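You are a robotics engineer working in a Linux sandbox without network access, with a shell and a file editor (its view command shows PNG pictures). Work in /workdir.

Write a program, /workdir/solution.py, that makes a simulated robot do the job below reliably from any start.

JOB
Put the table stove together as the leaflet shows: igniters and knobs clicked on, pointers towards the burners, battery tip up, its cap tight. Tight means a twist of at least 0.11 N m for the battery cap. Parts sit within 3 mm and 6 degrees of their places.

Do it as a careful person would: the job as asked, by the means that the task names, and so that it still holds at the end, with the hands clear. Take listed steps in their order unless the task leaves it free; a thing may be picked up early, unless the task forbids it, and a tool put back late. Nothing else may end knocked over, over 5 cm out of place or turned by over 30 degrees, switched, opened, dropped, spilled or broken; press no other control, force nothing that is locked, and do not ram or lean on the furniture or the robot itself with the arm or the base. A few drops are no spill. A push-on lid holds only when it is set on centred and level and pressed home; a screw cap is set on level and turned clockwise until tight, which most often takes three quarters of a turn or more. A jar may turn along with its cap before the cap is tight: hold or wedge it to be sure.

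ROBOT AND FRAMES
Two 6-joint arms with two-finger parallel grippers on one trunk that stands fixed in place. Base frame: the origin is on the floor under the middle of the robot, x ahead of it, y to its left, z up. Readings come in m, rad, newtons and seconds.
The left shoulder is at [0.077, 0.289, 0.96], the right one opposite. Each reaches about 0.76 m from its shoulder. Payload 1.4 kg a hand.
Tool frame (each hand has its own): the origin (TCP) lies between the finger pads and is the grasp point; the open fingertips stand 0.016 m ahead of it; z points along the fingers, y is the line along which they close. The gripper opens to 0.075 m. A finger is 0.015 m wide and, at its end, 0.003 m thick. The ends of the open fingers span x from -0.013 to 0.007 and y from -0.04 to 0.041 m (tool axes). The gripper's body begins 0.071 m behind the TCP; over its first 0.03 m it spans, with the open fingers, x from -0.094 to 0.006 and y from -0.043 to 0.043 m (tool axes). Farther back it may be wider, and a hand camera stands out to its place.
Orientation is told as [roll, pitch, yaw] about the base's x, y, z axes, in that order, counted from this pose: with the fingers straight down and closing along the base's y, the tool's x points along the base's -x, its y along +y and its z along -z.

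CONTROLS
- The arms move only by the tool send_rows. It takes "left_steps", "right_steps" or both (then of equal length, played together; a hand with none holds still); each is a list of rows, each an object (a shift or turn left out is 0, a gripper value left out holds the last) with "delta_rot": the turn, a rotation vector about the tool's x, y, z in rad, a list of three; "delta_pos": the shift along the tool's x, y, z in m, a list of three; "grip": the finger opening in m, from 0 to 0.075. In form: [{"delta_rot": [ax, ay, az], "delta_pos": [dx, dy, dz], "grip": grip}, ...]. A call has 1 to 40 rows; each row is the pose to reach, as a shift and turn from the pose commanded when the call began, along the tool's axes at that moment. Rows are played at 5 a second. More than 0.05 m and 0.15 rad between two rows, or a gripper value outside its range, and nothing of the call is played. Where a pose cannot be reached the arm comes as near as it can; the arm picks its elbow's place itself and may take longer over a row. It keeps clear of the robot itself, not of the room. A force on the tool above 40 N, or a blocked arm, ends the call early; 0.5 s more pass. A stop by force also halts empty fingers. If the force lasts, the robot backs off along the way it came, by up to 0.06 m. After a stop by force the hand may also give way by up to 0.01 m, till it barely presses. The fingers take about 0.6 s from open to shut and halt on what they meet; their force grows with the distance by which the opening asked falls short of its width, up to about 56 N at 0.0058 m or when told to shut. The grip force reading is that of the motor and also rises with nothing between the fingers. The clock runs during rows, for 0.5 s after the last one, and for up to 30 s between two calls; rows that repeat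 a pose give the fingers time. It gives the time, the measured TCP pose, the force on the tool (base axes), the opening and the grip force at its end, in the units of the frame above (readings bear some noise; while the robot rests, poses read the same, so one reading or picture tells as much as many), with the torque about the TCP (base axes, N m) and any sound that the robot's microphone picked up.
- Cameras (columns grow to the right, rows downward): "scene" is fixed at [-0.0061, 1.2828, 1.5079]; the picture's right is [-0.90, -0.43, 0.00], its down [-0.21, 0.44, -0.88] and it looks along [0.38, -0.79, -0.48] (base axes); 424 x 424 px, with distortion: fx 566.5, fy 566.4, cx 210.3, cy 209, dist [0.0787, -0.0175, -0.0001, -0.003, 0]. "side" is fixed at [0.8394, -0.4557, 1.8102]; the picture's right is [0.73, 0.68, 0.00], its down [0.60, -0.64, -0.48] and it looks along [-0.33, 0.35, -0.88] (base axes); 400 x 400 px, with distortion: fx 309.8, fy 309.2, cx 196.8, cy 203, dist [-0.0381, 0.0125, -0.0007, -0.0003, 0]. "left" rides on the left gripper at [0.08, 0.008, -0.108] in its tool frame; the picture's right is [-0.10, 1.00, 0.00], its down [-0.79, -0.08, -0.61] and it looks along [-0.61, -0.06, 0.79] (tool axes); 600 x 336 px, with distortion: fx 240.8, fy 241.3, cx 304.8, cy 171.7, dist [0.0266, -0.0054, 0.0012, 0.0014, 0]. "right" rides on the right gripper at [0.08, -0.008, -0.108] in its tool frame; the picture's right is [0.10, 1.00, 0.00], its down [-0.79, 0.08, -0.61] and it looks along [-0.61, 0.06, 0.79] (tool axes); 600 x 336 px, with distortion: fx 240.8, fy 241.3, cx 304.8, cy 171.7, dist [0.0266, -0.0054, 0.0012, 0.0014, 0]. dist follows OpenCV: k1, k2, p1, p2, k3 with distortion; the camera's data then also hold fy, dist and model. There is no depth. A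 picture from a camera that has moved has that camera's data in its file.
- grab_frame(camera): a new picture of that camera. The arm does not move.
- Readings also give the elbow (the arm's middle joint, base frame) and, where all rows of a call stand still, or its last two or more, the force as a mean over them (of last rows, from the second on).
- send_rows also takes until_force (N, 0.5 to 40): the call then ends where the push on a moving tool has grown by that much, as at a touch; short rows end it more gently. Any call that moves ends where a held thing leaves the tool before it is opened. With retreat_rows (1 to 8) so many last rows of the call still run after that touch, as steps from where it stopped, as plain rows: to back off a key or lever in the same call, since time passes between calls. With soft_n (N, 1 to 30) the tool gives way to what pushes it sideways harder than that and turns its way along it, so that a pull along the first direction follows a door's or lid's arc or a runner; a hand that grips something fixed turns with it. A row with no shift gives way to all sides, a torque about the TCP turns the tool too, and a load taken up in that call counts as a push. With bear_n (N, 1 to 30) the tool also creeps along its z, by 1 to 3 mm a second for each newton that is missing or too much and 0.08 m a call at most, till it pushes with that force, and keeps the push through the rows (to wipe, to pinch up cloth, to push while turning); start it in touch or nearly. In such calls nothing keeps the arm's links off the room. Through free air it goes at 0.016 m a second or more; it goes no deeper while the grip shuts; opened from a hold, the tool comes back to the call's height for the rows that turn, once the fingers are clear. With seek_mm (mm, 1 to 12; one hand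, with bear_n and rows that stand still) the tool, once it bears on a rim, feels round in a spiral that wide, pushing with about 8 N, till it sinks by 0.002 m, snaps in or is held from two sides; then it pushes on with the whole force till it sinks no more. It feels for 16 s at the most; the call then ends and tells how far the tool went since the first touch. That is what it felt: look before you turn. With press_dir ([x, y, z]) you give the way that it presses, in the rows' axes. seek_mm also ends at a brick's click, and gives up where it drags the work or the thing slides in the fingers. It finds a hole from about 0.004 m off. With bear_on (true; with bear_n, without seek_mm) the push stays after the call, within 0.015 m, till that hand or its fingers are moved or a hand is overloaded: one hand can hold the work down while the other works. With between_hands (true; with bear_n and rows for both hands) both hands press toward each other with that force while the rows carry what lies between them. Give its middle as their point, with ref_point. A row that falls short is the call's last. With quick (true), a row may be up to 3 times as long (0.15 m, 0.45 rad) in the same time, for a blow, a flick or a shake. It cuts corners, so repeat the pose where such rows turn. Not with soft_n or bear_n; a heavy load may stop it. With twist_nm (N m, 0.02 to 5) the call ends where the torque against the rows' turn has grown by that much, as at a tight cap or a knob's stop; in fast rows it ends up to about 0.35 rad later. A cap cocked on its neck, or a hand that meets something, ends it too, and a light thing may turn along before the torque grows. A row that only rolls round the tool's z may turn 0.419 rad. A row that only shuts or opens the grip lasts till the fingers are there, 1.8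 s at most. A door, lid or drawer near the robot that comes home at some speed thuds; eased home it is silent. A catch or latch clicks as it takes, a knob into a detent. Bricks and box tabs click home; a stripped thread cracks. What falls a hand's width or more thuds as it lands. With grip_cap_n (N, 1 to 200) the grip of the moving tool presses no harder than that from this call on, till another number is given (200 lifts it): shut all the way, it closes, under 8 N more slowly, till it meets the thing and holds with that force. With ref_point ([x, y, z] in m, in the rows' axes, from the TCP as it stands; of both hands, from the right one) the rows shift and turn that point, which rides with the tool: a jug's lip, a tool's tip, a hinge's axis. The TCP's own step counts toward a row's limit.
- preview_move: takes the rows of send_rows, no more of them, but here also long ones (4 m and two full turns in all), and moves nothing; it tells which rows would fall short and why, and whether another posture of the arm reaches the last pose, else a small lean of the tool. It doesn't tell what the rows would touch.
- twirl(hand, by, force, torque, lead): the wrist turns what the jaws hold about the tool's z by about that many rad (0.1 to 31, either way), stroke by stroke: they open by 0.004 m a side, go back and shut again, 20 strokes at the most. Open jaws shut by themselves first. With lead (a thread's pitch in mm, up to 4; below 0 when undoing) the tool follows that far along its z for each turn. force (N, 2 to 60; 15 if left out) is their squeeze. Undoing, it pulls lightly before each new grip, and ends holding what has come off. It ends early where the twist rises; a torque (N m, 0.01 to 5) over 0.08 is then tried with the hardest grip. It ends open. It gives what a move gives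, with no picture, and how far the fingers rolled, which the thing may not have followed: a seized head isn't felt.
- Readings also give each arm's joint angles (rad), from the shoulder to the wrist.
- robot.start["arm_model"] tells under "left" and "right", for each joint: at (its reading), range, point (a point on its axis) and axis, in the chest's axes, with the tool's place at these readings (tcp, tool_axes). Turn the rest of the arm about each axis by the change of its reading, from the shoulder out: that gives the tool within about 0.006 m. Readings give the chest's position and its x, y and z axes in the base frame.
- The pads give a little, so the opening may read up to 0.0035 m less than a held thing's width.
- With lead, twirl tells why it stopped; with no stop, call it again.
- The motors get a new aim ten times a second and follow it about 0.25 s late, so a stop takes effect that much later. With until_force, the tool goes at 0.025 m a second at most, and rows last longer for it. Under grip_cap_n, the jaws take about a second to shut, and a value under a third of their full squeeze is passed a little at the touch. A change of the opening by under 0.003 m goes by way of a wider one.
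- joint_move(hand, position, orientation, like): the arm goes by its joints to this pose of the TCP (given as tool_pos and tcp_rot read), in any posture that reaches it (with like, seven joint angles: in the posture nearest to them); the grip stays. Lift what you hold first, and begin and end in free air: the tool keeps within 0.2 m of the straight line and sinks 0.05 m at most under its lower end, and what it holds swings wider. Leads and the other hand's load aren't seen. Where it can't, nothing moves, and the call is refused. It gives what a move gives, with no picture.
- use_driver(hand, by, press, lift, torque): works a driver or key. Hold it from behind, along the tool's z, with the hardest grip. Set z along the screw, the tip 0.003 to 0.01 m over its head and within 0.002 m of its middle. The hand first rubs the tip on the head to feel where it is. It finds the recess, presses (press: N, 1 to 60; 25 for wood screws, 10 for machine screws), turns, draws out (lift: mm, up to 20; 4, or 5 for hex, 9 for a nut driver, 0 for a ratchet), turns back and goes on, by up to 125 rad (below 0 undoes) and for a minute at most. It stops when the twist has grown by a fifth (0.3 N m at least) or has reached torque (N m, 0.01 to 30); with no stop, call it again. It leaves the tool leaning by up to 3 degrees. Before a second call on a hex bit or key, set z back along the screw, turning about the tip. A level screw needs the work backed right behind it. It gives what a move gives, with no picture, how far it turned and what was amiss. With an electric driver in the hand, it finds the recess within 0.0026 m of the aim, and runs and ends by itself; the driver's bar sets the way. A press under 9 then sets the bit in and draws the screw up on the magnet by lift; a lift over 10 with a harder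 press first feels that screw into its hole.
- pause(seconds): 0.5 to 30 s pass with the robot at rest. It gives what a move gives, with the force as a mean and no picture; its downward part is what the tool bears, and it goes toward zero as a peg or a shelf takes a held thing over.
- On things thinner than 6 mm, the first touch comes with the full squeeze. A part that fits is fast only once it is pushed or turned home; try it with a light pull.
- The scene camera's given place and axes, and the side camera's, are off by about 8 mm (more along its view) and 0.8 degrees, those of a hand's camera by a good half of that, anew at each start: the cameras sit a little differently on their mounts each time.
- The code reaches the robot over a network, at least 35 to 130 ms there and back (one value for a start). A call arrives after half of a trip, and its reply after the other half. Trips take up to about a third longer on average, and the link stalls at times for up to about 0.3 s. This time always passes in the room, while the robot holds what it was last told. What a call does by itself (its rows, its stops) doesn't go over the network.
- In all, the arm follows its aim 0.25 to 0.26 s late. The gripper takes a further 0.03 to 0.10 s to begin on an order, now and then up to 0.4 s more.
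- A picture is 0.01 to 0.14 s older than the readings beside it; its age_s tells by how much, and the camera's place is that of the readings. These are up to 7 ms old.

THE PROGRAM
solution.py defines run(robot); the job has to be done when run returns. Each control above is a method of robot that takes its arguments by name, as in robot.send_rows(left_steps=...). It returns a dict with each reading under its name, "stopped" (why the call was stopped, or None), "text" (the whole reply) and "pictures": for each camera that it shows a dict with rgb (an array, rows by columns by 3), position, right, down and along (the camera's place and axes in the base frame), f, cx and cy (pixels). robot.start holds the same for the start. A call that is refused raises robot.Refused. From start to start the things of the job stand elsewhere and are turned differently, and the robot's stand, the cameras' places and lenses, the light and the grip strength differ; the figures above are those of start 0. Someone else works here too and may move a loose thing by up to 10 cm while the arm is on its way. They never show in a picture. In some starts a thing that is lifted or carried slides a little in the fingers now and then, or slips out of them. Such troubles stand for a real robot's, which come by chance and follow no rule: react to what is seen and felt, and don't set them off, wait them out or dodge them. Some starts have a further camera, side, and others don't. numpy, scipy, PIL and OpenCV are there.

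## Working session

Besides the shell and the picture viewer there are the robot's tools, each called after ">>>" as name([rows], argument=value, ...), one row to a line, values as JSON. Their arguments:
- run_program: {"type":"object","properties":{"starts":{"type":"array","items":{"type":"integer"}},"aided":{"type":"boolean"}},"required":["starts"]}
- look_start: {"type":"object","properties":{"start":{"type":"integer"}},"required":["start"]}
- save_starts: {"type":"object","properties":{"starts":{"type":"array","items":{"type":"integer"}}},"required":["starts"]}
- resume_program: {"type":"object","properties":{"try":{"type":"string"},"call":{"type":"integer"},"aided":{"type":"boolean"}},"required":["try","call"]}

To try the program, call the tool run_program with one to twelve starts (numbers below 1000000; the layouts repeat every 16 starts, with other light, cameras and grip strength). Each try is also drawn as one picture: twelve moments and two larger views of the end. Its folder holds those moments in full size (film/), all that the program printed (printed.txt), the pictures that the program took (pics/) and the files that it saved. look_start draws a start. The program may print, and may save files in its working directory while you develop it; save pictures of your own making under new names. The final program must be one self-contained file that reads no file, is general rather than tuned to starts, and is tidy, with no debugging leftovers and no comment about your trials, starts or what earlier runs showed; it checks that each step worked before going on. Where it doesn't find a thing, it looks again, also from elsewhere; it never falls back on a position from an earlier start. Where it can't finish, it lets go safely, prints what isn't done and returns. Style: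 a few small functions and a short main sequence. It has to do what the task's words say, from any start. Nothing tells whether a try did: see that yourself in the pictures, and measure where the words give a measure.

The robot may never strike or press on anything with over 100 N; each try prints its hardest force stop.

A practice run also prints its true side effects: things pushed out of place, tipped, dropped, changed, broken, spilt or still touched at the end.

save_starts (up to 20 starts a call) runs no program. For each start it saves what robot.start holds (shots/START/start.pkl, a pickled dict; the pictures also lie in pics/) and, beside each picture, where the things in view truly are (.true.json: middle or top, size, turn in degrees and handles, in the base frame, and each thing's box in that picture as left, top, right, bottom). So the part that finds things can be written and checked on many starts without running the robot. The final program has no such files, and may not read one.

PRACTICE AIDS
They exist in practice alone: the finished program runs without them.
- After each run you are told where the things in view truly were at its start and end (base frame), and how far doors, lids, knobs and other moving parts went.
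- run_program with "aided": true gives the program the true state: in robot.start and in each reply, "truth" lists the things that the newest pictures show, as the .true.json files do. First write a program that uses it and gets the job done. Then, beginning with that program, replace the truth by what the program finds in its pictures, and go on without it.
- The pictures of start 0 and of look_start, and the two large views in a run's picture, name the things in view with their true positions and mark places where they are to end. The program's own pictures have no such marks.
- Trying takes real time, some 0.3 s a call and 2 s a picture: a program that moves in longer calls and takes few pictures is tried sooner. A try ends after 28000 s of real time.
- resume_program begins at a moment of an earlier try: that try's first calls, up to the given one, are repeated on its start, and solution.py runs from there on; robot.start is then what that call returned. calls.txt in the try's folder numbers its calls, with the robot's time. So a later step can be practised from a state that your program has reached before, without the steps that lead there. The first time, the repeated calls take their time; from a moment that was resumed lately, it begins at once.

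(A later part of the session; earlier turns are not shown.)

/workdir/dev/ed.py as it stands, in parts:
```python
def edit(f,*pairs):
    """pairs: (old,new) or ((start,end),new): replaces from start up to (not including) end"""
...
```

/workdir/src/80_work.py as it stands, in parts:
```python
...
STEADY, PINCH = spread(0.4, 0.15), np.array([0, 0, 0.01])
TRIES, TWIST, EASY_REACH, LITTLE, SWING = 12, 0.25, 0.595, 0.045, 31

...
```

```bash
cd /workdir; cat src/50_arm.py src/60_scene.py src/70_plan.py; cat dev/run_dev.py
```

```text
# ---------------------------------------------------------------- the arms

class Trouble(Exception):
    """A step did not work out."""


class Lost(Exception):
    """It is not known where the stove is, so no further step is safe."""


def insist_on(stopped):
    """A move may stop just short of the robot's body; any other stop is trouble."""
    if stopped and "robot's body" not in stopped:
        raise Trouble("the arm was stopped: " + stopped)


class Chain:
    """An arm's kinematics: a turret, three parallel joints and a two-joint wrist."""
    USED = [0, 1, 3, 4, 5, 6]

    def __init__(self, start, side):
        model, chest = start["arm_model"][side], pose(start["chest position"], np.array(start["chest axes"]).T)
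        self.limits, self.zero = np.array(model["range"])[self.USED], np.array(model["at"])[self.USED]
        self.points = carry(chest, model["point"])[self.USED]
        self.axes = unit(np.array(model["axis"])[self.USED] @ chest[:3, :3].T)
        self.tip = chest @ pose(model["tcp"], Rotation.from_matrix(np.array(model["tool_axes"]).T).as_matrix())
        straight = np.array([0, 0, 0, 0, np.pi / 2, 0])
        self.tip, self.points, self.axes = self.frames(straight)
        self.zero, self.foot = straight, self.points[0]
        point, axis = self.points[5], self.axes[5]
        self.wrist = point + axis * ((self.points[4] - point) @ axis)
        self.links = np.diff(self.flat(np.vstack([self.points[1:4], self.wrist])))
        self.limits[2, 0] = 0.2 - np.angle(self.links[1] / self.links[0])

    @staticmethod
    def flat(v):
        return v[..., 2] + 1j * v[..., 0]

    def frames(self, q):
        """The tool's pose, and a point and the direction of each joint's axis."""
        T, points, axes = np.eye(4), [], []
        for point, axis, angle in zip(self.points, self.axes, q - self.zero):
            points.append(carry(T, point))
            axes.append(T[:3, :3] @ axis)
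            T = T @ pose(point, axis * angle) @ pose(-point)
        return T @ self.tip, np.array(points), np.array(axes)

    def tool(self, q):
        """The tool's pose for one set of joint angles, or for a stack of them."""
        T = np.eye(4)
        for point, axis, angles in zip(self.points, self.axes, (q - self.zero).T):
            T = T @ pose(point) @ turns(axis, angles) @ pose(-point)
        return T @ self.tip

    def joints(self, tools):
        """The joint angles for a stack of tool poses, elbow up."""
        flat, (upper, fore, last), moved = self.flat, self.links, tools @ inverse(self.tip)
        wrist = (moved[:, :3] @ np.r_[self.wrist, 1]) - self.foot
        heading = np.arctan2(wrist[:, 1], wrist[:, 0])
        turned = (turns(UP, -heading) @ moved)[:, :3, :3]
        roll_axis = turned @ self.axes[5]
        swing = np.arcsin(np.clip(roll_axis @ np.cross(self.axes[4], self.axes[5]), -1, 1))
        pitch = np.angle(flat(roll_axis) / flat(self.axes[5]) * -1j) + np.pi / 2
        span = wrist[:, 2] + 1j * norm(wrist[:, :2]) - flat(self.points[1] - self.foot) - last * np.exp(1j * pitch)
        bend = np.arccos(np.clip((abs(span) ** 2 - abs(upper) ** 2 - abs(fore) ** 2) / (2 * abs(upper * fore)), -1, 1))
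        elbow = bend - np.angle(fore / upper)
        shoulder = np.angle(span / (upper + fore * np.exp(1j * elbow)))
        rest = (turns(self.axes[4], -swing) @ turns(LEFT, -pitch))[:, :3, :3] @ turned
        return np.c_[heading * self.axes[0, 2], shoulder, elbow, pitch - shoulder - elbow,
                     swing + np.pi / 2, rotvec(rest) @ self.axes[5]]

    def sag(self, q):
        """How far the joints give under the arm's weight without their readings showing it."""
        tool, points, axes = self.frames(q)
        masses = np.array([(points[1] + points[2]) / 2, (points[2] + points[3]) / 2, *points[4:], carry(tool, [-0.03, 0, -0.1])])
        weights = np.triu(np.ones((6, 5)), -1) * [9.8, 8.8, 3.9, 3.4, 6.9]
        torques = np.einsum("jm,jmi,ji->j", weights, np.cross(UP, masses - points[:, None]), axes)
        return torques * [0, 1.45, -0.5, 10.8, 12.2, 0] * 0.001

    def room(self, q):
        """How far the joint nearest to a limit is from it."""
        return np.minimum(q - self.limits[:, 0], self.limits[:, 1] - q).min(-1)


class Arm:
    """One arm. Its joints stick, and trail their aim by `droop` plus or minus FRICTION.

    `error` separates its readings from its true pose: joint offsets, a step at the foot, a step at the hand,
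    and joint offsets that pass as the arm moves. Pictures of the stove keep it up to date.
    """
    PASSING = np.diag([1.2, 1.2, 1.2, 2, 2, 2]) ** 2 * 1e-6
    UNKNOWN = block_diag(np.eye(6) * 0.03 ** 2, spread([20, 20, 1.5], [0.5, 0.5, 3]), spread(1.4, 0.4), PASSING)
    FASTEST, STIFFNESS = np.repeat([[0.12, 0.2], [80, 20]], 3, axis=1)
    BACKLASH, SLACK, FRICTION, BACK_OFF = 0.001 * np.array([
        [3.6, 1.5, 0.7, 0.6, 2.5, 1.5], [3, 17, 12, 10, 6, 7], [10, 25, 17, 16, 16, 16], [8, -20, -20, 40, 20, 20]])

    def __init__(self, robot, side):
        self.robot, self.side, self.chain = robot, side, Chain(robot.start, side)
        self.error, self.cov, self.sure = np.zeros(24), self.UNKNOWN.copy(), False
        self.droop, self.grey, self.aim, self.sounds, self.failed = np.zeros(6), None, None, "", []
        self.take_in(robot.start)
        self.looked_from = self.q
        self.picture = robot.start["pictures"][side]
        self.mount = true_mount(self.picture, inverse(self.reading) @ camera_pose(self.picture), self.gap)
        self.ease()

    def take_in(self, reply):
        """Takes in the readings; with no aim known, the arm is taken to aim at the pose that it has."""
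        turn = Rotation.from_euler("xyz", reply[self.side + "_tcp_rot"]).as_matrix()
        self.reading = pose(reply[self.side + "_tool_pos"], turn) @ FINGERS_DOWN
        self.aim = self.reading if self.aim is None else self.aim
        read, aimed = self.chain.joints(np.array([self.reading, self.aim]))
        self.q = read + self.chain.sag(read) - self.BACKLASH * np.tanh((aimed - read) / self.SLACK)
        self.gap, self.borne = reply[self.side + "_finger_gap"], reply[self.side + "_ft_force"][2]
        self.sounds += str(reply.get("heard", ""))

    def corrections(self):
        joints, foot, hand, passing = self.error.reshape(4, 6)
        return joints + passing, nudged(np.eye(4), foot, self.chain.foot), pose(*hand.reshape(2, 3))

    def tool_at(self, q):
        joints, foot, wrist = self.corrections()
        return foot @ self.chain.tool(q + joints) @ wrist

    def joints_for(self, tools):
        joints, foot, wrist = self.corrections()
        q = self.chain.joints((inverse(foot) @ tools @ inverse(wrist)).reshape(-1, 4, 4)) - joints
        return q.reshape(*tools.shape[:-2], 6)

    @property
    def tool(self):
        return self.tool_at(self.q)

    def jacobian(self, pivot):
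        joints, foot, _ = self.corrections()
        _, points, axes = self.chain.frames(self.q + joints)
        axes = axes @ foot[:3, :3].T
        return np.c_[np.cross(axes, pivot - carry(foot, points)), axes].T

    def sensitivity(self, pivot):
        """The hand's step about the pivot for a change of each entry of `error`."""
        tool, by_joints = self.tool, self.jacobian(pivot)
        return np.hstack([by_joints, lever(pivot - self.chain.foot), lever(pivot - tool[:3, 3]) @ both_axes(tool), by_joints])

    def doubt(self, pivot):
        H = self.sensitivity(pivot)
        return H @ self.cov @ H.T

    def correct(self, found, pivot):
        """Takes in that something fixed appeared moved by found.step."""
        seen_from, prior = inverse(nudged(np.eye(4), found.step, pivot)) @ self.tool, self.doubt(pivot)
        gain = self.cov @ self.sensitivity(pivot).T @ np.linalg.inv(prior)
        for _ in range(3):
            self.error += gain @ step_between(self.tool, seen_from, pivot)
        self.cov -= gain @ (prior - found.cov) @ gain.T
        self.cov = (self.cov + self.cov.T) / 2

    def send(self, aims, grip=None, **options):
        """Plays the aims, with further rows where two of them lie too far apart; tells why it was stopped, if it was."""
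        poses = [self.aim]
        for aim in aims:
            last = poses[-1]
            step = step_between(last, aim, last[:3, 3])
            count = int(max(norm(step[:3]) / 0.048, norm(step[3:]) / 0.146)) + 1
            poses += [nudged(last, step * (k + 1) / count, last[:3, 3]) for k in range(count)]
        for first in range(1, len(poses), 40):
            shifts = inverse(self.aim) @ poses[first:first + 40]
            rows = [{"delta_pos": T[:3, 3].tolist(), "delta_rot": rotvec(T).tolist(),
                     **({} if grip is None else {"grip": float(np.clip(grip, 0, OPEN))})} for T in shifts]
            reply = self.robot.send_rows(**{self.side + "_steps": rows}, **options)
            stopped = reply["stopped"] or next((reply[key] for key in reply if "out of reach" in key), None)
            self.aim = None if stopped or "bear_n" in options else self.aim @ shifts[-1]
            aim_lost = self.aim is None
            self.take_in(reply)
            if aim_lost:
                self.ease()
            if stopped:
                return stopped

    def ease(self):
        """Sets the aim anew, at rest where the arm is: rows count from it, and a stop or a push leaves it unknown."""
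        aim = self.reading
        turn = Rotation.from_matrix((aim @ FINGERS_DOWN)[:3, :3]).as_euler("xyz")
        with contextlib.suppress(self.robot.Refused):
            reply = self.robot.joint_move(hand=self.side, position=aim[:3, 3].tolist(), orientation=turn.tolist(),
                                          like=np.insert(self.q, 2, 0).tolist())
            self.aim = aim
            self.take_in(reply)

    def aim_for(self, q, motion=np.zeros(6)):
        """The aim that brings the joints to q at the end of this motion."""
        q = q - self.chain.sag(q) + self.droop + self.FRICTION * np.clip(motion / 0.002, -1, 1)
        return self.chain.tool(np.clip(q, self.chain.limits[:, 0], self.chain.limits[:, 1]))

    def aims_along(self, path, stride):
        if self.chain.room(path[-1]) < -0.06:
            raise Trouble("it is out of reach")
        aims = []
        for last, q in itertools.pairwise(path):
            step = step_between(self.chain.tool(last), self.chain.tool(q), self.chain.tool(last)[:3, 3])
            count = int(max(norm(step[:3]) / stride, norm(step[3:]) / 0.135, *(abs(q - last) / self.FASTEST))) + 1
            aims += [self.aim_for(last + (q - last) * (k + 1) / count, q - last) for k in range(count)]
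        return aims

    def follow(self, path, grip=None, stride=0.04, **options):
        """Moves through the joint angles of the path."""
        aims = self.aims_along([self.q, *path], stride)
        return self.send(aims + aims[-1:] * 3, grip, **options)

    def approach(self, goal, grip=None):
        """Comes down to the tool pose slowly and always from the same side, so that the joints trail alike each time."""
        q = self.joints_for(goal)
        aims = self.aims_along([self.q, q + self.BACK_OFF], 0.008) + self.aims_along([q + self.BACK_OFF, q], 0.002)
        insist_on(self.send(aims + aims[-1:] * 2, grip))

    def settle(self, goal, within, grip=None):
        """Approaches the tool pose until the arm gets that near to it, learning from each miss, or rests on something."""
        droop, height = self.droop, np.inf
        for _ in range(4):
            self.approach(goal, grip)
            self.learn(self.joints_for(goal))
            miss = (self.tool - goal)[:3, 3]
            if norm(miss * [1, 1, 0.5]) < within * 1.2:
                return
            if self.borne > 12 or miss[2] > 0.004 and abs(height - miss[2]) < 0.0005:
                self.droop = droop
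                return self.approach(goal, grip)
            height = miss[2]

    def rise(self, by, stride=0.008):
        """Goes up by that much; where a load holds the arm down, it learns by how much."""
        goal = raised(self, self.q, self.tool[2, 3] + by)
        for _ in range(2):
            self.follow([goal], stride=stride)
            if self.tool_at(goal)[2, 3] - self.tool[2, 3] < 0.008:
                return
            self.learn(goal)

    def learn(self, goal):
        self.droop = np.clip(self.droop + 0.7 * np.clip(goal - self.q, -0.04, 0.04), -0.07, 0.07)

    def push(self, q, force):
        """Aims beyond the joint angles q, so that the soft joints press there with the force, as far as they may give."""
        jacobian = self.jacobian(self.tool[:3, 3])
        give = force @ jacobian[:3] / self.STIFFNESS
        give /= max(1, *norm((jacobian @ give).reshape(2, 3)) / [0.125, 0.32])
        return self.send([self.aim_for(q + give)] * 4)

    def drag(self, by):
        """Takes what the hand grips along the table, pushing the harder the more it lags; tells how far it got."""
        start, way = self.tool, unit(by)
        force, lift = 12 * way, 0.5 * max(-way @ start[:3, 2], 0)
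        for _ in range(int(norm(by) / 0.008) + 10):
            gone = (self.tool - start)[:3, 3] @ way
            goal = pose((gone + max(0.01, 0.002 * norm(force) - 0.03)) * way) @ start
            if gone > norm(by) - 0.004 or self.push(self.joints_for(goal), force + lift * norm(force) * UP):
                break
            force = force + 200 * (pose((gone + 0.009) * way) @ start - self.tool)[:3, 3] * FLAT
        self.relax()
        return (self.tool - start)[:3, 3] * FLAT

    def relax(self):
        self.send([self.reading] * 3)

    def grip(self, opening):
        self.send([self.aim], opening)

    def downwards(self):
        return (-UP @ self.aim[:3, :3]).tolist()

    def look(self):
        kept = 0.85 * np.exp(-2 * norm(self.q - self.looked_from))
        fade = np.r_[np.ones(18), np.full(6, kept)]
        self.error, self.cov, self.looked_from = self.error * fade, self.cov * np.outer(fade, fade), self.q
        self.cov[18:, 18:] += (1 - kept ** 2) * self.PASSING
        self.picture = self.robot.grab_frame(camera=self.side)["pictures"][self.side]
        return self.view()

    def view(self, gap=None):
        """The last picture, from where the camera is now taken to be."""
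        view = View(self.picture, self.tool @ self.mount, self.grey)
        mask_hand(view, self.tool, self.gap if gap is None else gap)
        return view


# ---------------------------------------------------------------- moving about the table

# The robot's own body, where the arms' readings have it.
BODY = placed(Shape([(0, 68, 860, 1020, 54, y) for y in (-300, 300)], [((-200, -435, 740), (165, 435, 864))]))


def tool_facing(heading, pitch):
    """Tool poses at the origin whose fingers lean by the pitch from straight down towards the heading."""
    heading, pitch = (a.ravel() for a in np.meshgrid(heading, pitch))
    return turns(UP, heading) @ turns(LEFT, -pitch) @ FINGERS_DOWN
< truncated lines 296-389 >
...) @ arm.mount
                shown = blank.shows(carry(blank.camera @ inverse(camera), places)) & in_sight(camera[:3, 3], places, [stove])
                options.append((arm, q))
                shares.append(shown * ramp(norm(places - camera[:3, 3]), 0.45, 0.27))
    shares, wanted, chosen = np.array(shares), np.ones(len(places)), []
    while len(chosen) < 24 and (shares @ wanted).max() > 0.004 * len(places):
        best = np.argmax(shares @ wanted)
        chosen.append(options[best])
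        wanted, shares[best] = wanted * (1 - 0.7 * shares[best]), 0
    return sorted(chosen, key=lambda option: (option[0].side, option[1][0]))


# ---------------------------------------------------------------- planning grasps

HEADINGS = turns(UP, np.arange(24) * np.pi / 12)


def opening_for(kind):
    return min(kind.width + 0.02, OPEN)


def crowding(gaps):
    return np.where(gaps > -0.0035, 4 * np.exp((0.002 - gaps) / 0.0025), np.inf)


@functools.cache
def grasps_of(kind):
    """Tool poses in the part's frame, by heading and by style, and what each of them costs."""
    styles, costs, pitches = [], [], np.r_[-40:20:5, 20:60:2.5]
    if kind.slender:
        pitches = np.r_[-120:-60:10, -65:-40:5, pitches, 60, 65, 70:121:10]
    for (rank, offset), pitch in itertools.product(enumerate(kind.offsets), pitches * DEG):
        tool = tool_facing([0], [pitch])[0]
        pinch = carry(tool, np.array([0.6 + 3 * np.clip(pitch / 0.5, -1, 1), 0, 15.3]) * MM)
        corners = carry(tool, finger_corners(0)[0, 0]) - pinch * AHEAD
        deeper = np.sign(pitch) * max(0.004 - (np.sign(pitch) * corners[:, 0]).max(), 0)
        tool[:3, 3] = offset + [deeper - pinch[0], 0, kind.tip - corners[:, 2].min()]
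        if offset[2] == 0 or (0.3 < pitch < 0.8 if offset[2] > 0 else abs(pitch) > 1.3):
            styles.append(tool)
            costs.append(min((pitch - 0.1) / (0.35 if kind is KNOB else 0.6), 2.5, key=abs) ** 2 + 0.3 * (rank == 2) + 2.5 * (offset[2] != 0))
    costs = np.tile(costs + crowding(clearance(np.array(styles), opening_for(kind), [placed(kind.shape)])), (len(HEADINGS), 1))
    if kind.folds == 4:
        costs[np.arange(len(HEADINGS)) % 6 > 0] = np.inf
    return HEADINGS[:, None] @ np.array(styles), np.float32(costs)


def blindness(arm, tools, things):
    """For each tool pose, how much of the view to the fingertips is blocked by tall parts or the robot's body."""
    tall = [BODY, *(part for part in things if isinstance(part, Part) and part.shape.top > 0.05)]
    eyes = (lifted(tools, 0.012) @ arm.mount)[:, :3, 3]
    spots = carry(tools, lattice((-10, 20, 3), (-15, 15, 3), (20, 20, 1))).swapaxes(0, 1)
    return 1 - np.mean([in_sight(eyes, spot, tall) for spot in spots], axis=0)


def awkwardness(arm, kind, tools, things):
    """A cost for each tool pose round a part of this kind: infinite if out of reach or blocked, high near one that failed."""
    room = np.minimum(*(arm.chain.room(arm.joints_for(lifted(tools, up))) for up in (0, 0.025)))
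    reached, costs = room > 0.02, np.full(room.shape, np.inf)
    if reached.any():
        tools = tools[reached]
        gaps = clearance_at(arm, arm.joints_for(lifted(tools, 0.002)), (opening_for(kind), kind.width), things)
        again = sum(np.exp(-norm((tools - T)[:, :3, 3]) / 0.04 - norm(rotvec(inverse(T) @ tools)) / 0.4) for T in arm.failed)
        costs[reached] = 4 * np.exp(-room[reached] / 0.12) + crowding(gaps) + 15 * blindness(arm, tools, things) + 5 * again
    return costs


def strain(arms, kind, T, things):
    return np.float32([awkwardness(arm, kind, T @ grasps_of(kind)[0], things) for arm in arms])


def by_yaw(table):
    """The strain for each yaw at which the part may be set down."""
    return np.array([np.roll(table, -k, axis=1) for k in range(len(HEADINGS))])


def next_leg(arms, part, seat, things, spots):
    """The arm, the grasp and the pose to carry the part to: its seat, or one of the spots for a change of grasp."""
    kind, (grasps, style), change = part.kind, grasps_of(part.kind), 4
    start = strain(arms, kind, part.pose, things) + style
    targets, ends = seat @ HEADINGS, by_yaw(strain(arms, kind, lifted(seat, kind.drop), things))
    if kind.slender:
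        ends += 1.2 * style + 5 * (grasps[..., 2, 0] > 0.55)
    if kind.folds:
        targets, ends = targets[::len(HEADINGS) // kind.folds], ends[::len(HEADINGS) // kind.folds]
    if (start + ends).min() > 2.5 * change and (spots := spots()):
        rests, onward = np.vstack([by_yaw(strain(arms, kind, spot, things)) for spot in spots]), ends
        for _ in range(2):
            via = rests + (rests + style + onward.min(0) + change).min((1, 2, 3), keepdims=True)
            onward = np.vstack([ends, via])
        targets, ends = np.vstack([targets, *(spot @ HEADINGS for spot in spots)]), onward
    target, arm, heading, way = np.unravel_index(np.argmin(start + ends), ends.shape)
    return SimpleNamespace(arm=arms[arm], grasp=grasps[heading, way], target=targets[target], cost=(start + ends).min(),
                           last=norm(targets[target][:3, 3] - seat[:3, 3]) < 1e-6)


def rest_for(arm, part, things, spots):
    """The best of the spots, turned as it suits, for the arm to set down the part that it holds; or None."""
    targets = (np.reshape(spots, (-1, 1, 4, 4)) @ HEADINGS).reshape(-1, 4, 4)
    costs = awkwardness(arm, part.kind, targets @ inverse(part.in_hand), things) + 10 * norm((targets - part.pose)[:, :3, 3])
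    return targets[np.argmin(costs)] if np.isfinite(costs).any() else None


def stroke_for(arms, cap, things):
    """The arm, the first grasp and the angle of a long and easy clockwise stroke on the cap."""
    grasps, style = grasps_of(cap.kind)
    table = strain(arms, cap.kind, cap.pose, things) + style
    costs = np.maximum.accumulate([np.roll(table, k, axis=1) for k in range(10)])[1:]
    costs += 24 / np.arange(1, 10)[:, None, None, None]
    if costs.min() == np.inf:
        raise Trouble("no grasp can turn it")
    steps, arm, heading, way = np.unravel_index(np.argmin(costs), costs.shape)
    return arms[arm], grasps[heading, way], (steps + 1) * 2 * np.pi / len(HEADINGS)


def free_spots(part, stove, mat, others):
    """Poses on the stove's plate and on the mat in which the part can be set down for a while, the roomiest first."""
    def inside(thing, x, y):
        return carry(thing.pose, lattice((r / MM - x, x - r / MM, 15), (r / MM - y, y - r / MM, 36), (0, 0, 1)))

    toppled = part.kind.slender and tilt_of(part.pose) > 30 * DEG
    r, spots = max(part.shape.radius, toppled * part.shape.top / 2), []
    floor = inside(mat, 175, 515)
    places = np.vstack([inside(stove, 108, 188), floor[STOVE.distance(carry(inverse(stove.pose), floor)) > r + 0.02]])
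    centres = np.vstack([carry(stove.pose, np.pad(STOVE.discs[:, 4:], ((0, 0), (0, 1)))), *(other.middle for other in others)])
    gaps = (norm((places[:, None] - centres)[..., :2]) - np.r_[STOVE.discs[:, 1], [other.shape.radius for other in others]]).min(1) - r
    for i in np.argsort(0.05 * norm(places[:, :2] - [0.4, 0]) - gaps.clip(None, 0.03)):
        if gaps[i] > 0.008 and len(spots) < 30 and all(norm(places[i] - spot) > 0.06 for spot in spots):
            spots.append(places[i])
    flat = pose(UP * part.shape.radius, LEFT * np.pi / 2) @ pose(-UP * part.shape.top / 2)
    return [pose(spot) for spot in spots] + [pose(spot) @ turn @ flat for spot in spots[:5 * toppled] for turn in HEADINGS[::3]]


import pickle,os,time,json,traceback
def snapshot(w):
    return dict(arms=[{k:v for k,v in vars(a).items() if k!='robot' and k!='chain'} for a in w.arms],stove=w.stove.pose,mat=w.mat.pose,
        **{g:[{**{k:v for k,v in vars(p).items() if k not in('kind','shape')},'name':p.kind.name,'detail':p.shape is not p.kind.shape} for p in getattr(w,g)] for g in('loose','fitted')})
def restore(robot,s):
    K={k.name:k for k in LEAFLET}; w=Work.__new__(Work); w.arms=[]; w.rng=np.random.default_rng(s["calls"]); w.ruled_out=[]
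    for d in s['arms']:
        a=Arm.__new__(Arm); a.chain=Chain(s['start'],d['side']); vars(a).update(d); a.robot=robot; w.arms.append(a)
    w.stove=SimpleNamespace(shape=STOVE,pose=s['stove']); w.origin=s['stove']; T=s['mat']; w.mat=placed(MAT,T); w.furniture=[w.mat,placed(TABLE,T),placed(BOARD,T@BOARD_POSE)]
    for g in('loose','fitted'):
        setattr(w,g,[])
        for d in s[g]: p=Part(K[d['name']],None,None); vars(p).update(d); p.home=g=='fitted'; p.shape=KNOB_IN_DETAIL if d.get('detail') else p.shape; getattr(w,g).append(p)
    return w
def instrument(robot):
    out=open('trace.txt','w',buffering=1); f=lambda v,k=1e3:' '.join('%.1f'%x for x in np.ravel(v)*k)
    def say(*a): print(robot.calls(),*a,file=out)
    robot.say=say
    def wrap(cls,name,after,before=None):
        if not hasattr(cls,name): return
        g=getattr(cls,name)
        def h(*a,**kw):
            b=before(*a,**kw) if before else None
            try: r=g(*a,**kw)
            except Trouble as e: say('TROUBLE',name,e); raise
            after(r,b,*a,**kw); return r
        setattr(cls,name,h)
    def sent(r,b,arm,aims,grip=None,**o):
        R=[x for x in robot.log[b:] if x[0]=='send_rows'][-1][2]; went=[v for k,v in R.items() if 'first touch' in k]
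        if o or r or R.get('heard'): say('  send',{k:v for k,v in o.items() if k!='press_dir'} or '','t%.0f'%R['time'],'F',f(R[arm.side+'_ft_force'],1),'Mz %.2f'%R[arm.side+'_moment'][2],(r or '')[:100],R.get('heard',''),went and 'went '+f(went))
    wrap(Arm,'send',sent,lambda *a,**k:len(robot.log))
    wrap(Arm,'push',lambda r,b,arm,q,F:say('  push',f(F,1),'F',f(robot.log[-1][2].get(arm.side+'_ft_force',0),1),'moved',f((arm.tool-b)[:3,3]),arm.sounds),lambda arm,q,F:arm.tool_at(q))
    wrap(Arm,'ease',lambda r,b,arm:norm(arm.reading[:3,3]-b)>0.002 and say('  ease',f(arm.reading[:3,3]-b)),lambda arm:arm.reading[:3,3])
    wrap(Arm,'approach',lambda r,b,arm,goal,*a,**k:say('  appr',f(step_between(goal,arm.tool,goal[:3,3])[:3]),'|',f(step_between(goal,arm.tool,goal[:3,3])[3:],1/DEG)))
    wrap(Arm,'correct',lambda r,b,arm,found,p:say('  stove %.2f len %d sur %.1f'%(found.support,found.length,found.surprise),'step',f(found.step[:3])))
    def viewed(r,b,w,arm,load=None): robot.note('look',arm.side,r.camera,arm.tool,arm.gap,arm.grey,[(getattr(getattr(t,'kind',None),'name','stove'),t.pose) for t in w.hiding()],load and load.kind.name)
    wrap(Work,'look',viewed)
    def matched(n):
        def m(r,b,w,arm,part,*a,**k):
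            x=''
            if n=='load':
                S=min((w.stove.pose@s for s in part.kind.seats),key=lambda S:norm(S[:3,3]-part.pose[:3,3])); x='at '+f(part.pose[:3,3]-S[:3,3])+' tilt %.1f gap %.1f'%(tilt_of(part.pose)/DEG,arm.gap*1e3)+(' SLID' if part.taken is not b else '')+('' if arm.sure else ' UNSURE')+(' yaw %.1f'%(wrapped(yaw_of(part.pose)-yaw_of(S),2*np.pi/part.kind.folds)/DEG) if part.kind.folds else '')
            say('  '+n,'%.2f sur %.1f'%(r.support,r.surprise),'step',f(r.step[:3]),x)
            robot.note('look',arm.side,arm.tool@arm.mount,arm.tool,arm.gap,arm.grey,[(part.kind.name,part.pose)],n)
        return m
    wrap(Work,'recheck',matched('recheck')); wrap(Work,'measure_load',matched('load'),lambda w,arm,p:p.taken)
    wrap(Work,'inspect',lambda r,b,w,arm,p,*a:say(' inspect',r,'%.2f'%p.score,'moved',f(p.middle-b),'at',f(p.pose[:3,3]),'tilt %.0f'%(tilt_of(p.pose)/DEG)),lambda w,arm,p,*a:p.middle)
    wrap(Work,'search',lambda r,b,w,k:say(' search',w.searches,[('%.2f '%p.score+f(p.middle)) for p in w.loose if p.kind is k]))
    wrap(Work,'clear_the_way',lambda r,b,w,by:say(' way clear',f(by)))
    wrap(Work,'pick',lambda r,b,w,arm,p,g:say(' picked',arm.side,'z %.1f pitch %.0f gap %.1f'%(p.pose[2,3]*1e3,np.degrees(np.arctan2(g[2,0],-g[2,2])),arm.gap*1e3)))
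    wrap(Arm,'drag',lambda r,b,arm,by:say(' drag',arm.side,f(by),'got',f(r),'gap %.1f'%(arm.gap*1e3),'pitch %.0f'%(np.arccos(-arm.tool[2,2])/DEG)))
    wrap(Work,'refind_stove',lambda r,b,w,arm,m:say(' refind',f(step_between(b,w.stove.pose,b[:3,3])[:2]),'yaw %.1f'%(wrapped(yaw_of(w.stove.pose)-yaw_of(b))/DEG),'from origin',f(w.stove.pose[:2,3]-w.origin[:2,3]),'%.1f'%(wrapped(yaw_of(w.stove.pose)-yaw_of(w.origin))/DEG)),lambda w,arm,m:w.stove.pose)
    wrap(Work,'screw_down',lambda r,b,w,arm,c,g,an:say(' screwed',r,arm.side,'%.0f'%(an/DEG)))
    for n in('place','find','fit_part','go','tighten','move_stove','drag_stove'): wrap(Work,n,lambda *a,**k:0)
    wrap(Part,'take_in',lambda r,b,p,found,slack:setattr(robot,'last',(p,found)))
    wrap(Work,'sits',lambda r,b,w,arm,p,T:say(' sits',r,*(() if p.kind.clicks else ('%.2f'%robot.last[1].support,f(robot.last[0].pose[:3,3]-T[:3,3]),'tilt %.1f'%(tilt_of(robot.last[0].pose)/DEG),'yaw %.1f'%(wrapped(yaw_of(robot.last[0].pose)-yaw_of(T))/DEG)))))
    wrap(Work,'thread_left',lambda r,b,w,arm,p:say('  thread',f(r),arm.side))
    wrap(Work,'plan',lambda r,b,w,p,T:say('  plan',r.arm.side,'%.1f'%r.cost,r.last))
    wrap(Work,'take_stock',lambda r,b,w:say('stock',len(w.loose),' '.join('%s:%.2f'%(p.kind.name[0]+p.kind.name.split()[-1][:4],p.score) for p in w.loose),'mat',f(w.mat.pose[:2,3])))
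def run(robot):
    cfg=json.load(open('/workdir/dev/cfg.json')); cfg.update(cfg.get(os.getcwd().split('start')[-1],{})); robot=Logged(robot); instrument(robot); exec(open('/workdir/dev/'+cfg['patch']).read() if cfg.get('patch') else '',globals())
    try:
        if cfg.get('resume'):
            s=pickle.load(open('/workdir/runs/%s/cp%02d.pkl'%tuple(cfg['resume']),'rb')); robot.base=s['calls']; robot.log.append(('base',s['calls'],{},0)); w=restore(robot,s); start=s['start']; first=cfg['resume'][1]
        else: w=Work(robot); w.take_stock(); w.origin=w.stove.pose; start=robot.start; first=0
        for k,(kind,seat) in enumerate([(kind,seat) for kind in LEAFLET for seat in kind.seats]+[(BATTERY_CAP,None)]):
            if k<first or k not in cfg.get('only',range(99)): continue
            pickle.dump({**snapshot(w),'start':start,'calls':robot.calls()},open('cp%02d.pkl'%k,'wb'))
            if k>=cfg.get('stop',99) or robot.calls()>cfg.get('most',1250): break
            robot.cap=robot.calls()+cfg.get('cap',260); robot.say('==',k,kind.name,'cpu %.0f'%time.process_time())
            try:
                if k==0 or k==min(cfg.get('only',[0])) and not cfg.get('resume'): robot.cap+=100; w.draw_near()
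                if k<18: w.fit_part(kind,seat)
                elif w.fitted[-1].kind is BATTERY_CAP: robot.cap+=150; w.tighten()
            except Trouble as e:
                robot.say('FAILED',k,e)
                if cfg.get('strict',1): break
            except Lost as e: robot.say('FAILED',k,e); break
            except Cap: robot.say('FAILED',k,'cap'); robot.cap=1e9; [a.grip(OPEN) for a in w.arms]
            except Exception: robot.say(traceback.format_exc()[-700:])
        robot.cap=1e9; globals().get('experiment',lambda w,r:0)(w,robot); w.withdraw(); robot.say('END cpu %.0f'%time.process_time())
    finally: robot.save()
```

```bash
cd /workdir; cat dev/t_dry.py dev/t_body.py dev/t_sv.py dev/build.py dev/logw.py
```

```text
"""Runs the code paths against a perfect kinematic robot; pictures are stale, so what is seen is granted."""
from t_body import *
import traceback
class Fake:
    class Refused(Exception): pass
    def __init__(s,w): s.w=w; s.T={a.side:a.reading for a in w.arms}; s.gap={a.side:OPEN for a in w.arms}; s.n=0; s.width=0.022
    def reply(s):
        r={'stopped':None,'heard':'snap'}
        for k,T in s.T.items(): r.update({k+'_tool_pos':T[:3,3],k+'_tcp_rot':Rotation.from_matrix((T@FINGERS_DOWN)[:3,:3]).as_euler('xyz'),k+'_finger_gap':s.gap[k],k+'_ft_force':[0,0,0]})
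        return r
    def send_rows(s,**kw):
        s.n+=1
        for a in s.w.arms:
            rows=kw.get(a.side+'_steps')
            if rows:
                T=a.aim@pose(rows[-1]['delta_pos'],rows[-1]['delta_rot']); q0=a.chain.joints(s.T[a.side][None])[0]
                for r in rows:
                    q=a.chain.joints((a.aim@pose(r['delta_pos'],r['delta_rot']))[None])[0]; q0=np.clip(q0,q-a.FRICTION,q+a.FRICTION)
                s.T[a.side]=a.chain.tool(q0); g=rows[-1].get('grip')
                if g is not None: s.gap[a.side]=g or s.width
        return s.reply()
    def joint_move(s,**kw): s.n+=1; return s.reply()
    def grab_frame(s,camera): s.n+=1; return {'pictures':{camera:next(a.picture for a in s.w.arms if a.side==camera)}}
def faked(run,k):
    w=cp(run,k); f=Fake(w); w.searches=0
    for a in w.arms: a.robot=f
    pick=w.pick
    def p(arm,part,g): f.width=part.kind.width-.001; pick(arm,part,g); f.width=.022
    w.pick=p; w.recheck=lambda *a:None; look=w.look; w.sits=lambda *a:True
    def insp(arm,part,*a): w.views_of(arm,part.middle,.16,((-55,10),),part); return True
    w.inspect=insp
    drag=w.drag_stove
    def d(by):
        try: drag(by)
        except Lost as e: w.shift(w.slide(by)); print('  drag',(by*1e3).round(),e,(w.stove.pose[:2,3]-w.origin[:2,3]).round(3))
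    w.drag_stove=d
    return w,f
if __name__=='__main__':
    for spec in sys.argv[1:]:
        run,k,what=spec.split(':',2); w,f=faked(run,int(k)); S=[(kind,seat) for kind in LEAFLET for seat in kind.seats]; print(spec)
        try: exec(what)
        except Trouble as e: print('  trouble',e)
        print('  calls',f.n,'stove',(w.stove.pose[:2,3]-w.origin[:2,3]).round(3),flush=True)
from plan_test import *
def cp(r,k):
    g=dict(globals()); exec(open('/workdir/dev/run_dev.py').read(),g)
    s=pickle.load(open(f'/workdir/runs/{r}/cp{k:02d}.pkl','rb')); w=g['restore'](None,s)
    for a in w.arms: a.picture=s['start']['pictures'][a.side]; a.failed=[]
    return w
def names(th): return [t.kind.name if hasattr(t,'kind') else ['stove','table','board','mat'][[STOVE,TABLE,BOARD,MAT].index(t.shape)] for t in th]
def why(w,p,n=6):
    k=p.kind; g,style=grasps_of(k); th=w.things(p); C=strain(w.arms,k,p.pose,th)+style; N=names(th)+['body']
    for j in np.argsort(C.ravel())[:n]:
        s,h,y=np.unravel_index(j,C.shape); a=w.arms[s]; T=p.pose@g[h,y]; q=a.joints_for(lifted(T,.002))
        G=np.array([clearance(lifted(T,.002)[None],(opening_for(k),k.width),[t])[0] for t in th]+[clearance(a.chain.tool(q)[None],k.width,[BODY])[0]])
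        je,_,wr=a.corrections(); tb=clearance((a.chain.tool(q+je)@wr)[None],k.width,[BODY])[0]
        print(' ',a.side,'cost %.0f'%C.ravel()[j],'pitch %.0f head %.0f room %.2f'%(np.arcsin(T[2,0])/DEG*-1,np.arctan2(-T[0,1],T[1,1])/DEG,a.chain.room(q)),*['%s %.1f'%(N[m],G[m]*1e3) for m in np.argsort(G)[:3]],'truebody %.1f'%(tb*1e3))
if __name__=='__main__':
    w=cp('022_start1098',3); A=looks('022_start1098')
    for k in (204,209,226,246,272,290,295,300):
        L=A[k]; side,cam,tool,gap,grey=L.meta; a=w.arms[side=='right']; q=a.joints_for(tool); je,ft,wr=a.corrections()
        print(k,side,'read %.1f true %.1f world %.1f'%tuple(1e3*clearance(T[None],gap,[BODY])[0] for T in (a.chain.tool(q),a.chain.tool(q+je)@wr,tool)),'pitch %.0f head %.0f'%(-np.arcsin(tool[2,0])/DEG,np.arctan2(-tool[0,1],tool[1,1])/DEG),(tool[:3,3]*1e3).round(),(a.chain.tool(q)[:3,3]*1e3).round())
    D=dict(A[197 if 197 in A else 198].things) if 0 else None
    w.shift(nudged(np.eye(4),np.r_[.042,-.003,0,0,0,3.7*DEG],w.stove.pose[:3,3]))
    p=[p for p in w.loose if p.kind is IGNITER][0]; p.pose=[T for n,T in A[209].things if n=='igniter' and T[0,3]<.25][0]; squared_up(p); why(w,p,14)
from t_body import *
def first_views(run,n=40):
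    """the views of find_stove, with the arm's uncorrected pose"""
    log=rawlog(run); start=log[0][2]; unp=lambda p:{**p,'rgb':cv2.imdecode(p['rgb'],1)}
    start={**start,'pictures':{c:unp(p) for c,p in start['pictures'].items()}}
    class R:
        class Refused(Exception): pass
        def joint_move(s,**k): raise s.Refused
    R.start=start; arms={s:Arm(R(),s) for s in('left','right')}; out=[]
    for name,kw,r,t in log[1:n]:
        if name=='grab_frame':
            a=arms[kw['camera']]; a.aim=None; a.take_in(r if a.side+'_tool_pos' in r else last); a.picture=unp(r['pictures'][a.side]); out.append((a.side,a.view()))
        elif r: last=r
    return out
if __name__=='__main__':
  for side,v in first_views('026_start1163'):
    print(side)
    plane=Plane(v, PLATE_Z + SEAT_TOP * MM)
    for r in STOVE.discs[[0, 4], 1]: print('  ',[(round(float(s),2),(p[:2]*1e3).round().tolist()) for s,p in plane.peaks(plane.circles(r), 5, 0.04)])
    for seen in stove_guesses(v):
        o=[]; s0=seen
        for needed in (0.15, 0.25, 0.6):
            pivot = carry(seen, [SEAT_X * MM, 0, 0]); found = fit(v, [placed(STOVE, seen)], pivot, spread([3, 3, 5], [3, 3.5, 1.2]), tries=12); seen = nudged(seen, found.step, pivot); o.append(round(found.support,2))
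        print('     ',(s0[:3,3]*1e3).round(),round(yaw_of(s0)/DEG),o,(seen[:3,3]*1e3).round(),round(tilt_of(seen)/DEG,1))
import glob,sys
def core(upto='99'):
    return ''.join(open(f).read() for f in sorted(glob.glob('/workdir/src/*.py')) if f.split('/')[-1][:2]<=upto)
if __name__=='__main__':
    extra=''.join('\n'+open(f).read() for f in sys.argv[1:])
    open('/workdir/solution.py','w').write(core()+extra)
    compile(open('/workdir/solution.py').read(),'solution.py','exec')
class Cap(BaseException): pass
class Logged:
    """development only: records every call"""
    def __init__(s,robot):
        s._r=robot; s.base=0; s.cap=1e9; s.n=0; s.start=robot.start; s.Refused=robot.Refused; s.log=[('start',{},s._pack(robot.start),time.time())]
    def _pack(s,r):
        r=dict(r); r['pictures']={c:{**p,'rgb':cv2.imencode('.jpg',p['rgb'],[cv2.IMWRITE_JPEG_QUALITY,97,cv2.IMWRITE_JPEG_SAMPLING_FACTOR,cv2.IMWRITE_JPEG_SAMPLING_FACTOR_444])[1]} for c,p in r.get('pictures',{}).items()}
        return r
    def __getattr__(s,n):
        f=getattr(s._r,n)
        def g(**kw):
            if n=='grab_frame' and s.calls()>s.cap: s.cap=1e9; raise Cap
            r=f(**kw); s.n+=1; s.log.append((n,kw,s._pack(r),time.time())); return r
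        return g
    def calls(s): return s.base+s.n
    def note(s,*a): s.log.append(('note',a,{},time.time()))
    def save(s): pickle.dump(s.log,open('log.pkl','wb'))
```

```bash
cd /workdir; python - <<'E'
import sys; sys.path.insert(0,'dev')
from ed import edit
edit('src/80_work.py',("TRIES, TWIST, EASY_REACH, LITTLE, SWING = 12,","TRIES, TWIST, EASY_REACH, LITTLE, SWING = 20,"))
edit('dev/t_body.py',("a.failed=[]\n    return w","a.failed=[]; a.borne=0\n    return w"))
E
cd dev; (timeout 500 python t_dry.py '025_start1147:18:w.thread_left=lambda *a:0.001; f.width=.032; s0=f.send_rows; f.send_rows=lambda **k:{**s0(**k),"stopped":"torque grew" if "twist_nm" in k else None}; w.tighten()' '025_start1139:2:w.fit_part(*S[2])' 2>&1 | tail -20) & sleep 4; (timeout 500 python t_dry.py '025_start1147:0:w.draw_near()' '026_start1157:2:w.searches=1; w.search(IGNITER)' 2>&1 | tail -20); wait; cat plan_test.py | head -30
```

```text
025_start1147:18:w.thread_left=lambda *a:0.001; f.width=.032; s0=f.send_rows; f.send_rows=lambda **k:{**s0(**k),"stopped":"torque grew" if "twist_nm" in k else None}; w.tighten()
  calls 17 stove [0. 0.]
025_start1139:2:w.fit_part(*S[2])
  drag [-35.   0.   0.] the stove was not found again [-0.04 -0.  ]
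  calls 62 stove [-0.04 -0.  ]
025_start1147:0:w.draw_near()
  drag [-83.   0.   0.] the stove was not found again [-0.08  0.  ]
  calls 44 stove [-0.08  0.  ]
026_start1157:2:w.searches=1; w.search(IGNITER)
  drag [-45.   0.   0.] the stove was not found again [-0.04  0.  ]
  calls 92 stove [-0.04  0.  ]
from t_cov import *
from t_find import check
BY={int(r[-4:])%16:r for r in RUNS if r[:3] in('014','016')}
def stocked(L):
    r=BY[L]; w,D=fake_work(r); f=f'/workdir/dev/cache/st_{r}.pkl'; w.loose=[]
    if not os.path.exists(f):
        P=find_parts([k for k in LEAFLET for _ in k.seats],D.views,w.hiding(),w.possible); check(D,P,L)
        for p in P: squared_up(p)
        pickle.dump([(p.kind.name,p.pose,p.cov,p.score) for p in P],open(f,'wb'))
    for n,T,c,s in pickle.load(open(f,'rb')): w.loose.append(Part(KK[n],T,c)); w.loose[-1].score=s
    return w,D
def dry(w,L):
    out=[]; t0=time.time()
    def carry_over(p,leg): out.append('[%s aside %s %.0f %s]'%(p.kind.name,leg.arm.side,leg.cost,(leg.target[:2,3]*1e3).round())); p.pose=leg.target
    def drag(by):
        w.carry=0
        class Stop(Exception): pass
        def go(arm,q,*a,**k): T=arm.tool_at(q); out.append('[drag %s %.0f,%.0f pitch %.0f head %.0f]'%(arm.side,by[0]*1e3,by[1]*1e3,np.arccos(-T[2,2])/DEG,np.arctan2(-T[0,1],T[1,1])/DEG)); raise Stop
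        w.go=go
        try: Work.drag_stove(w,by)
        except Stop: w.shift(w.slide(by))
    w.carry_over=carry_over; w.inspect=lambda *a:True; w.refind_stove=lambda a:0; w.drag_stove=drag; w.origin=w.stove.pose; w.draw_near()
    for k in LEAFLET:
        for seat in k.seats:
            c=[p for p in w.loose if p.kind is k]; S=w.stove.pose@seat; txt=''; stand=w.stove.pose
            if not c: w.fitted.append(Part(k,S,spread(1,1))); out.append('none'); continue
            p=min(c,key=lambda p:norm(p.middle-S[:3,3]))
            try:
                for _ in range(4):
                    c0=(strain(w.arms,k,p.pose,w.things(p))+grasps_of(k)[1]).min(); txt+='(%.0f)'%c0*int(c0>14); w.make_room(p); leg=w.plan(p,seat); S=w.stove.pose@seat; p.pose=leg.target; txt+='%s%.0f'%(leg.arm.side[0].upper(),leg.cost)
```

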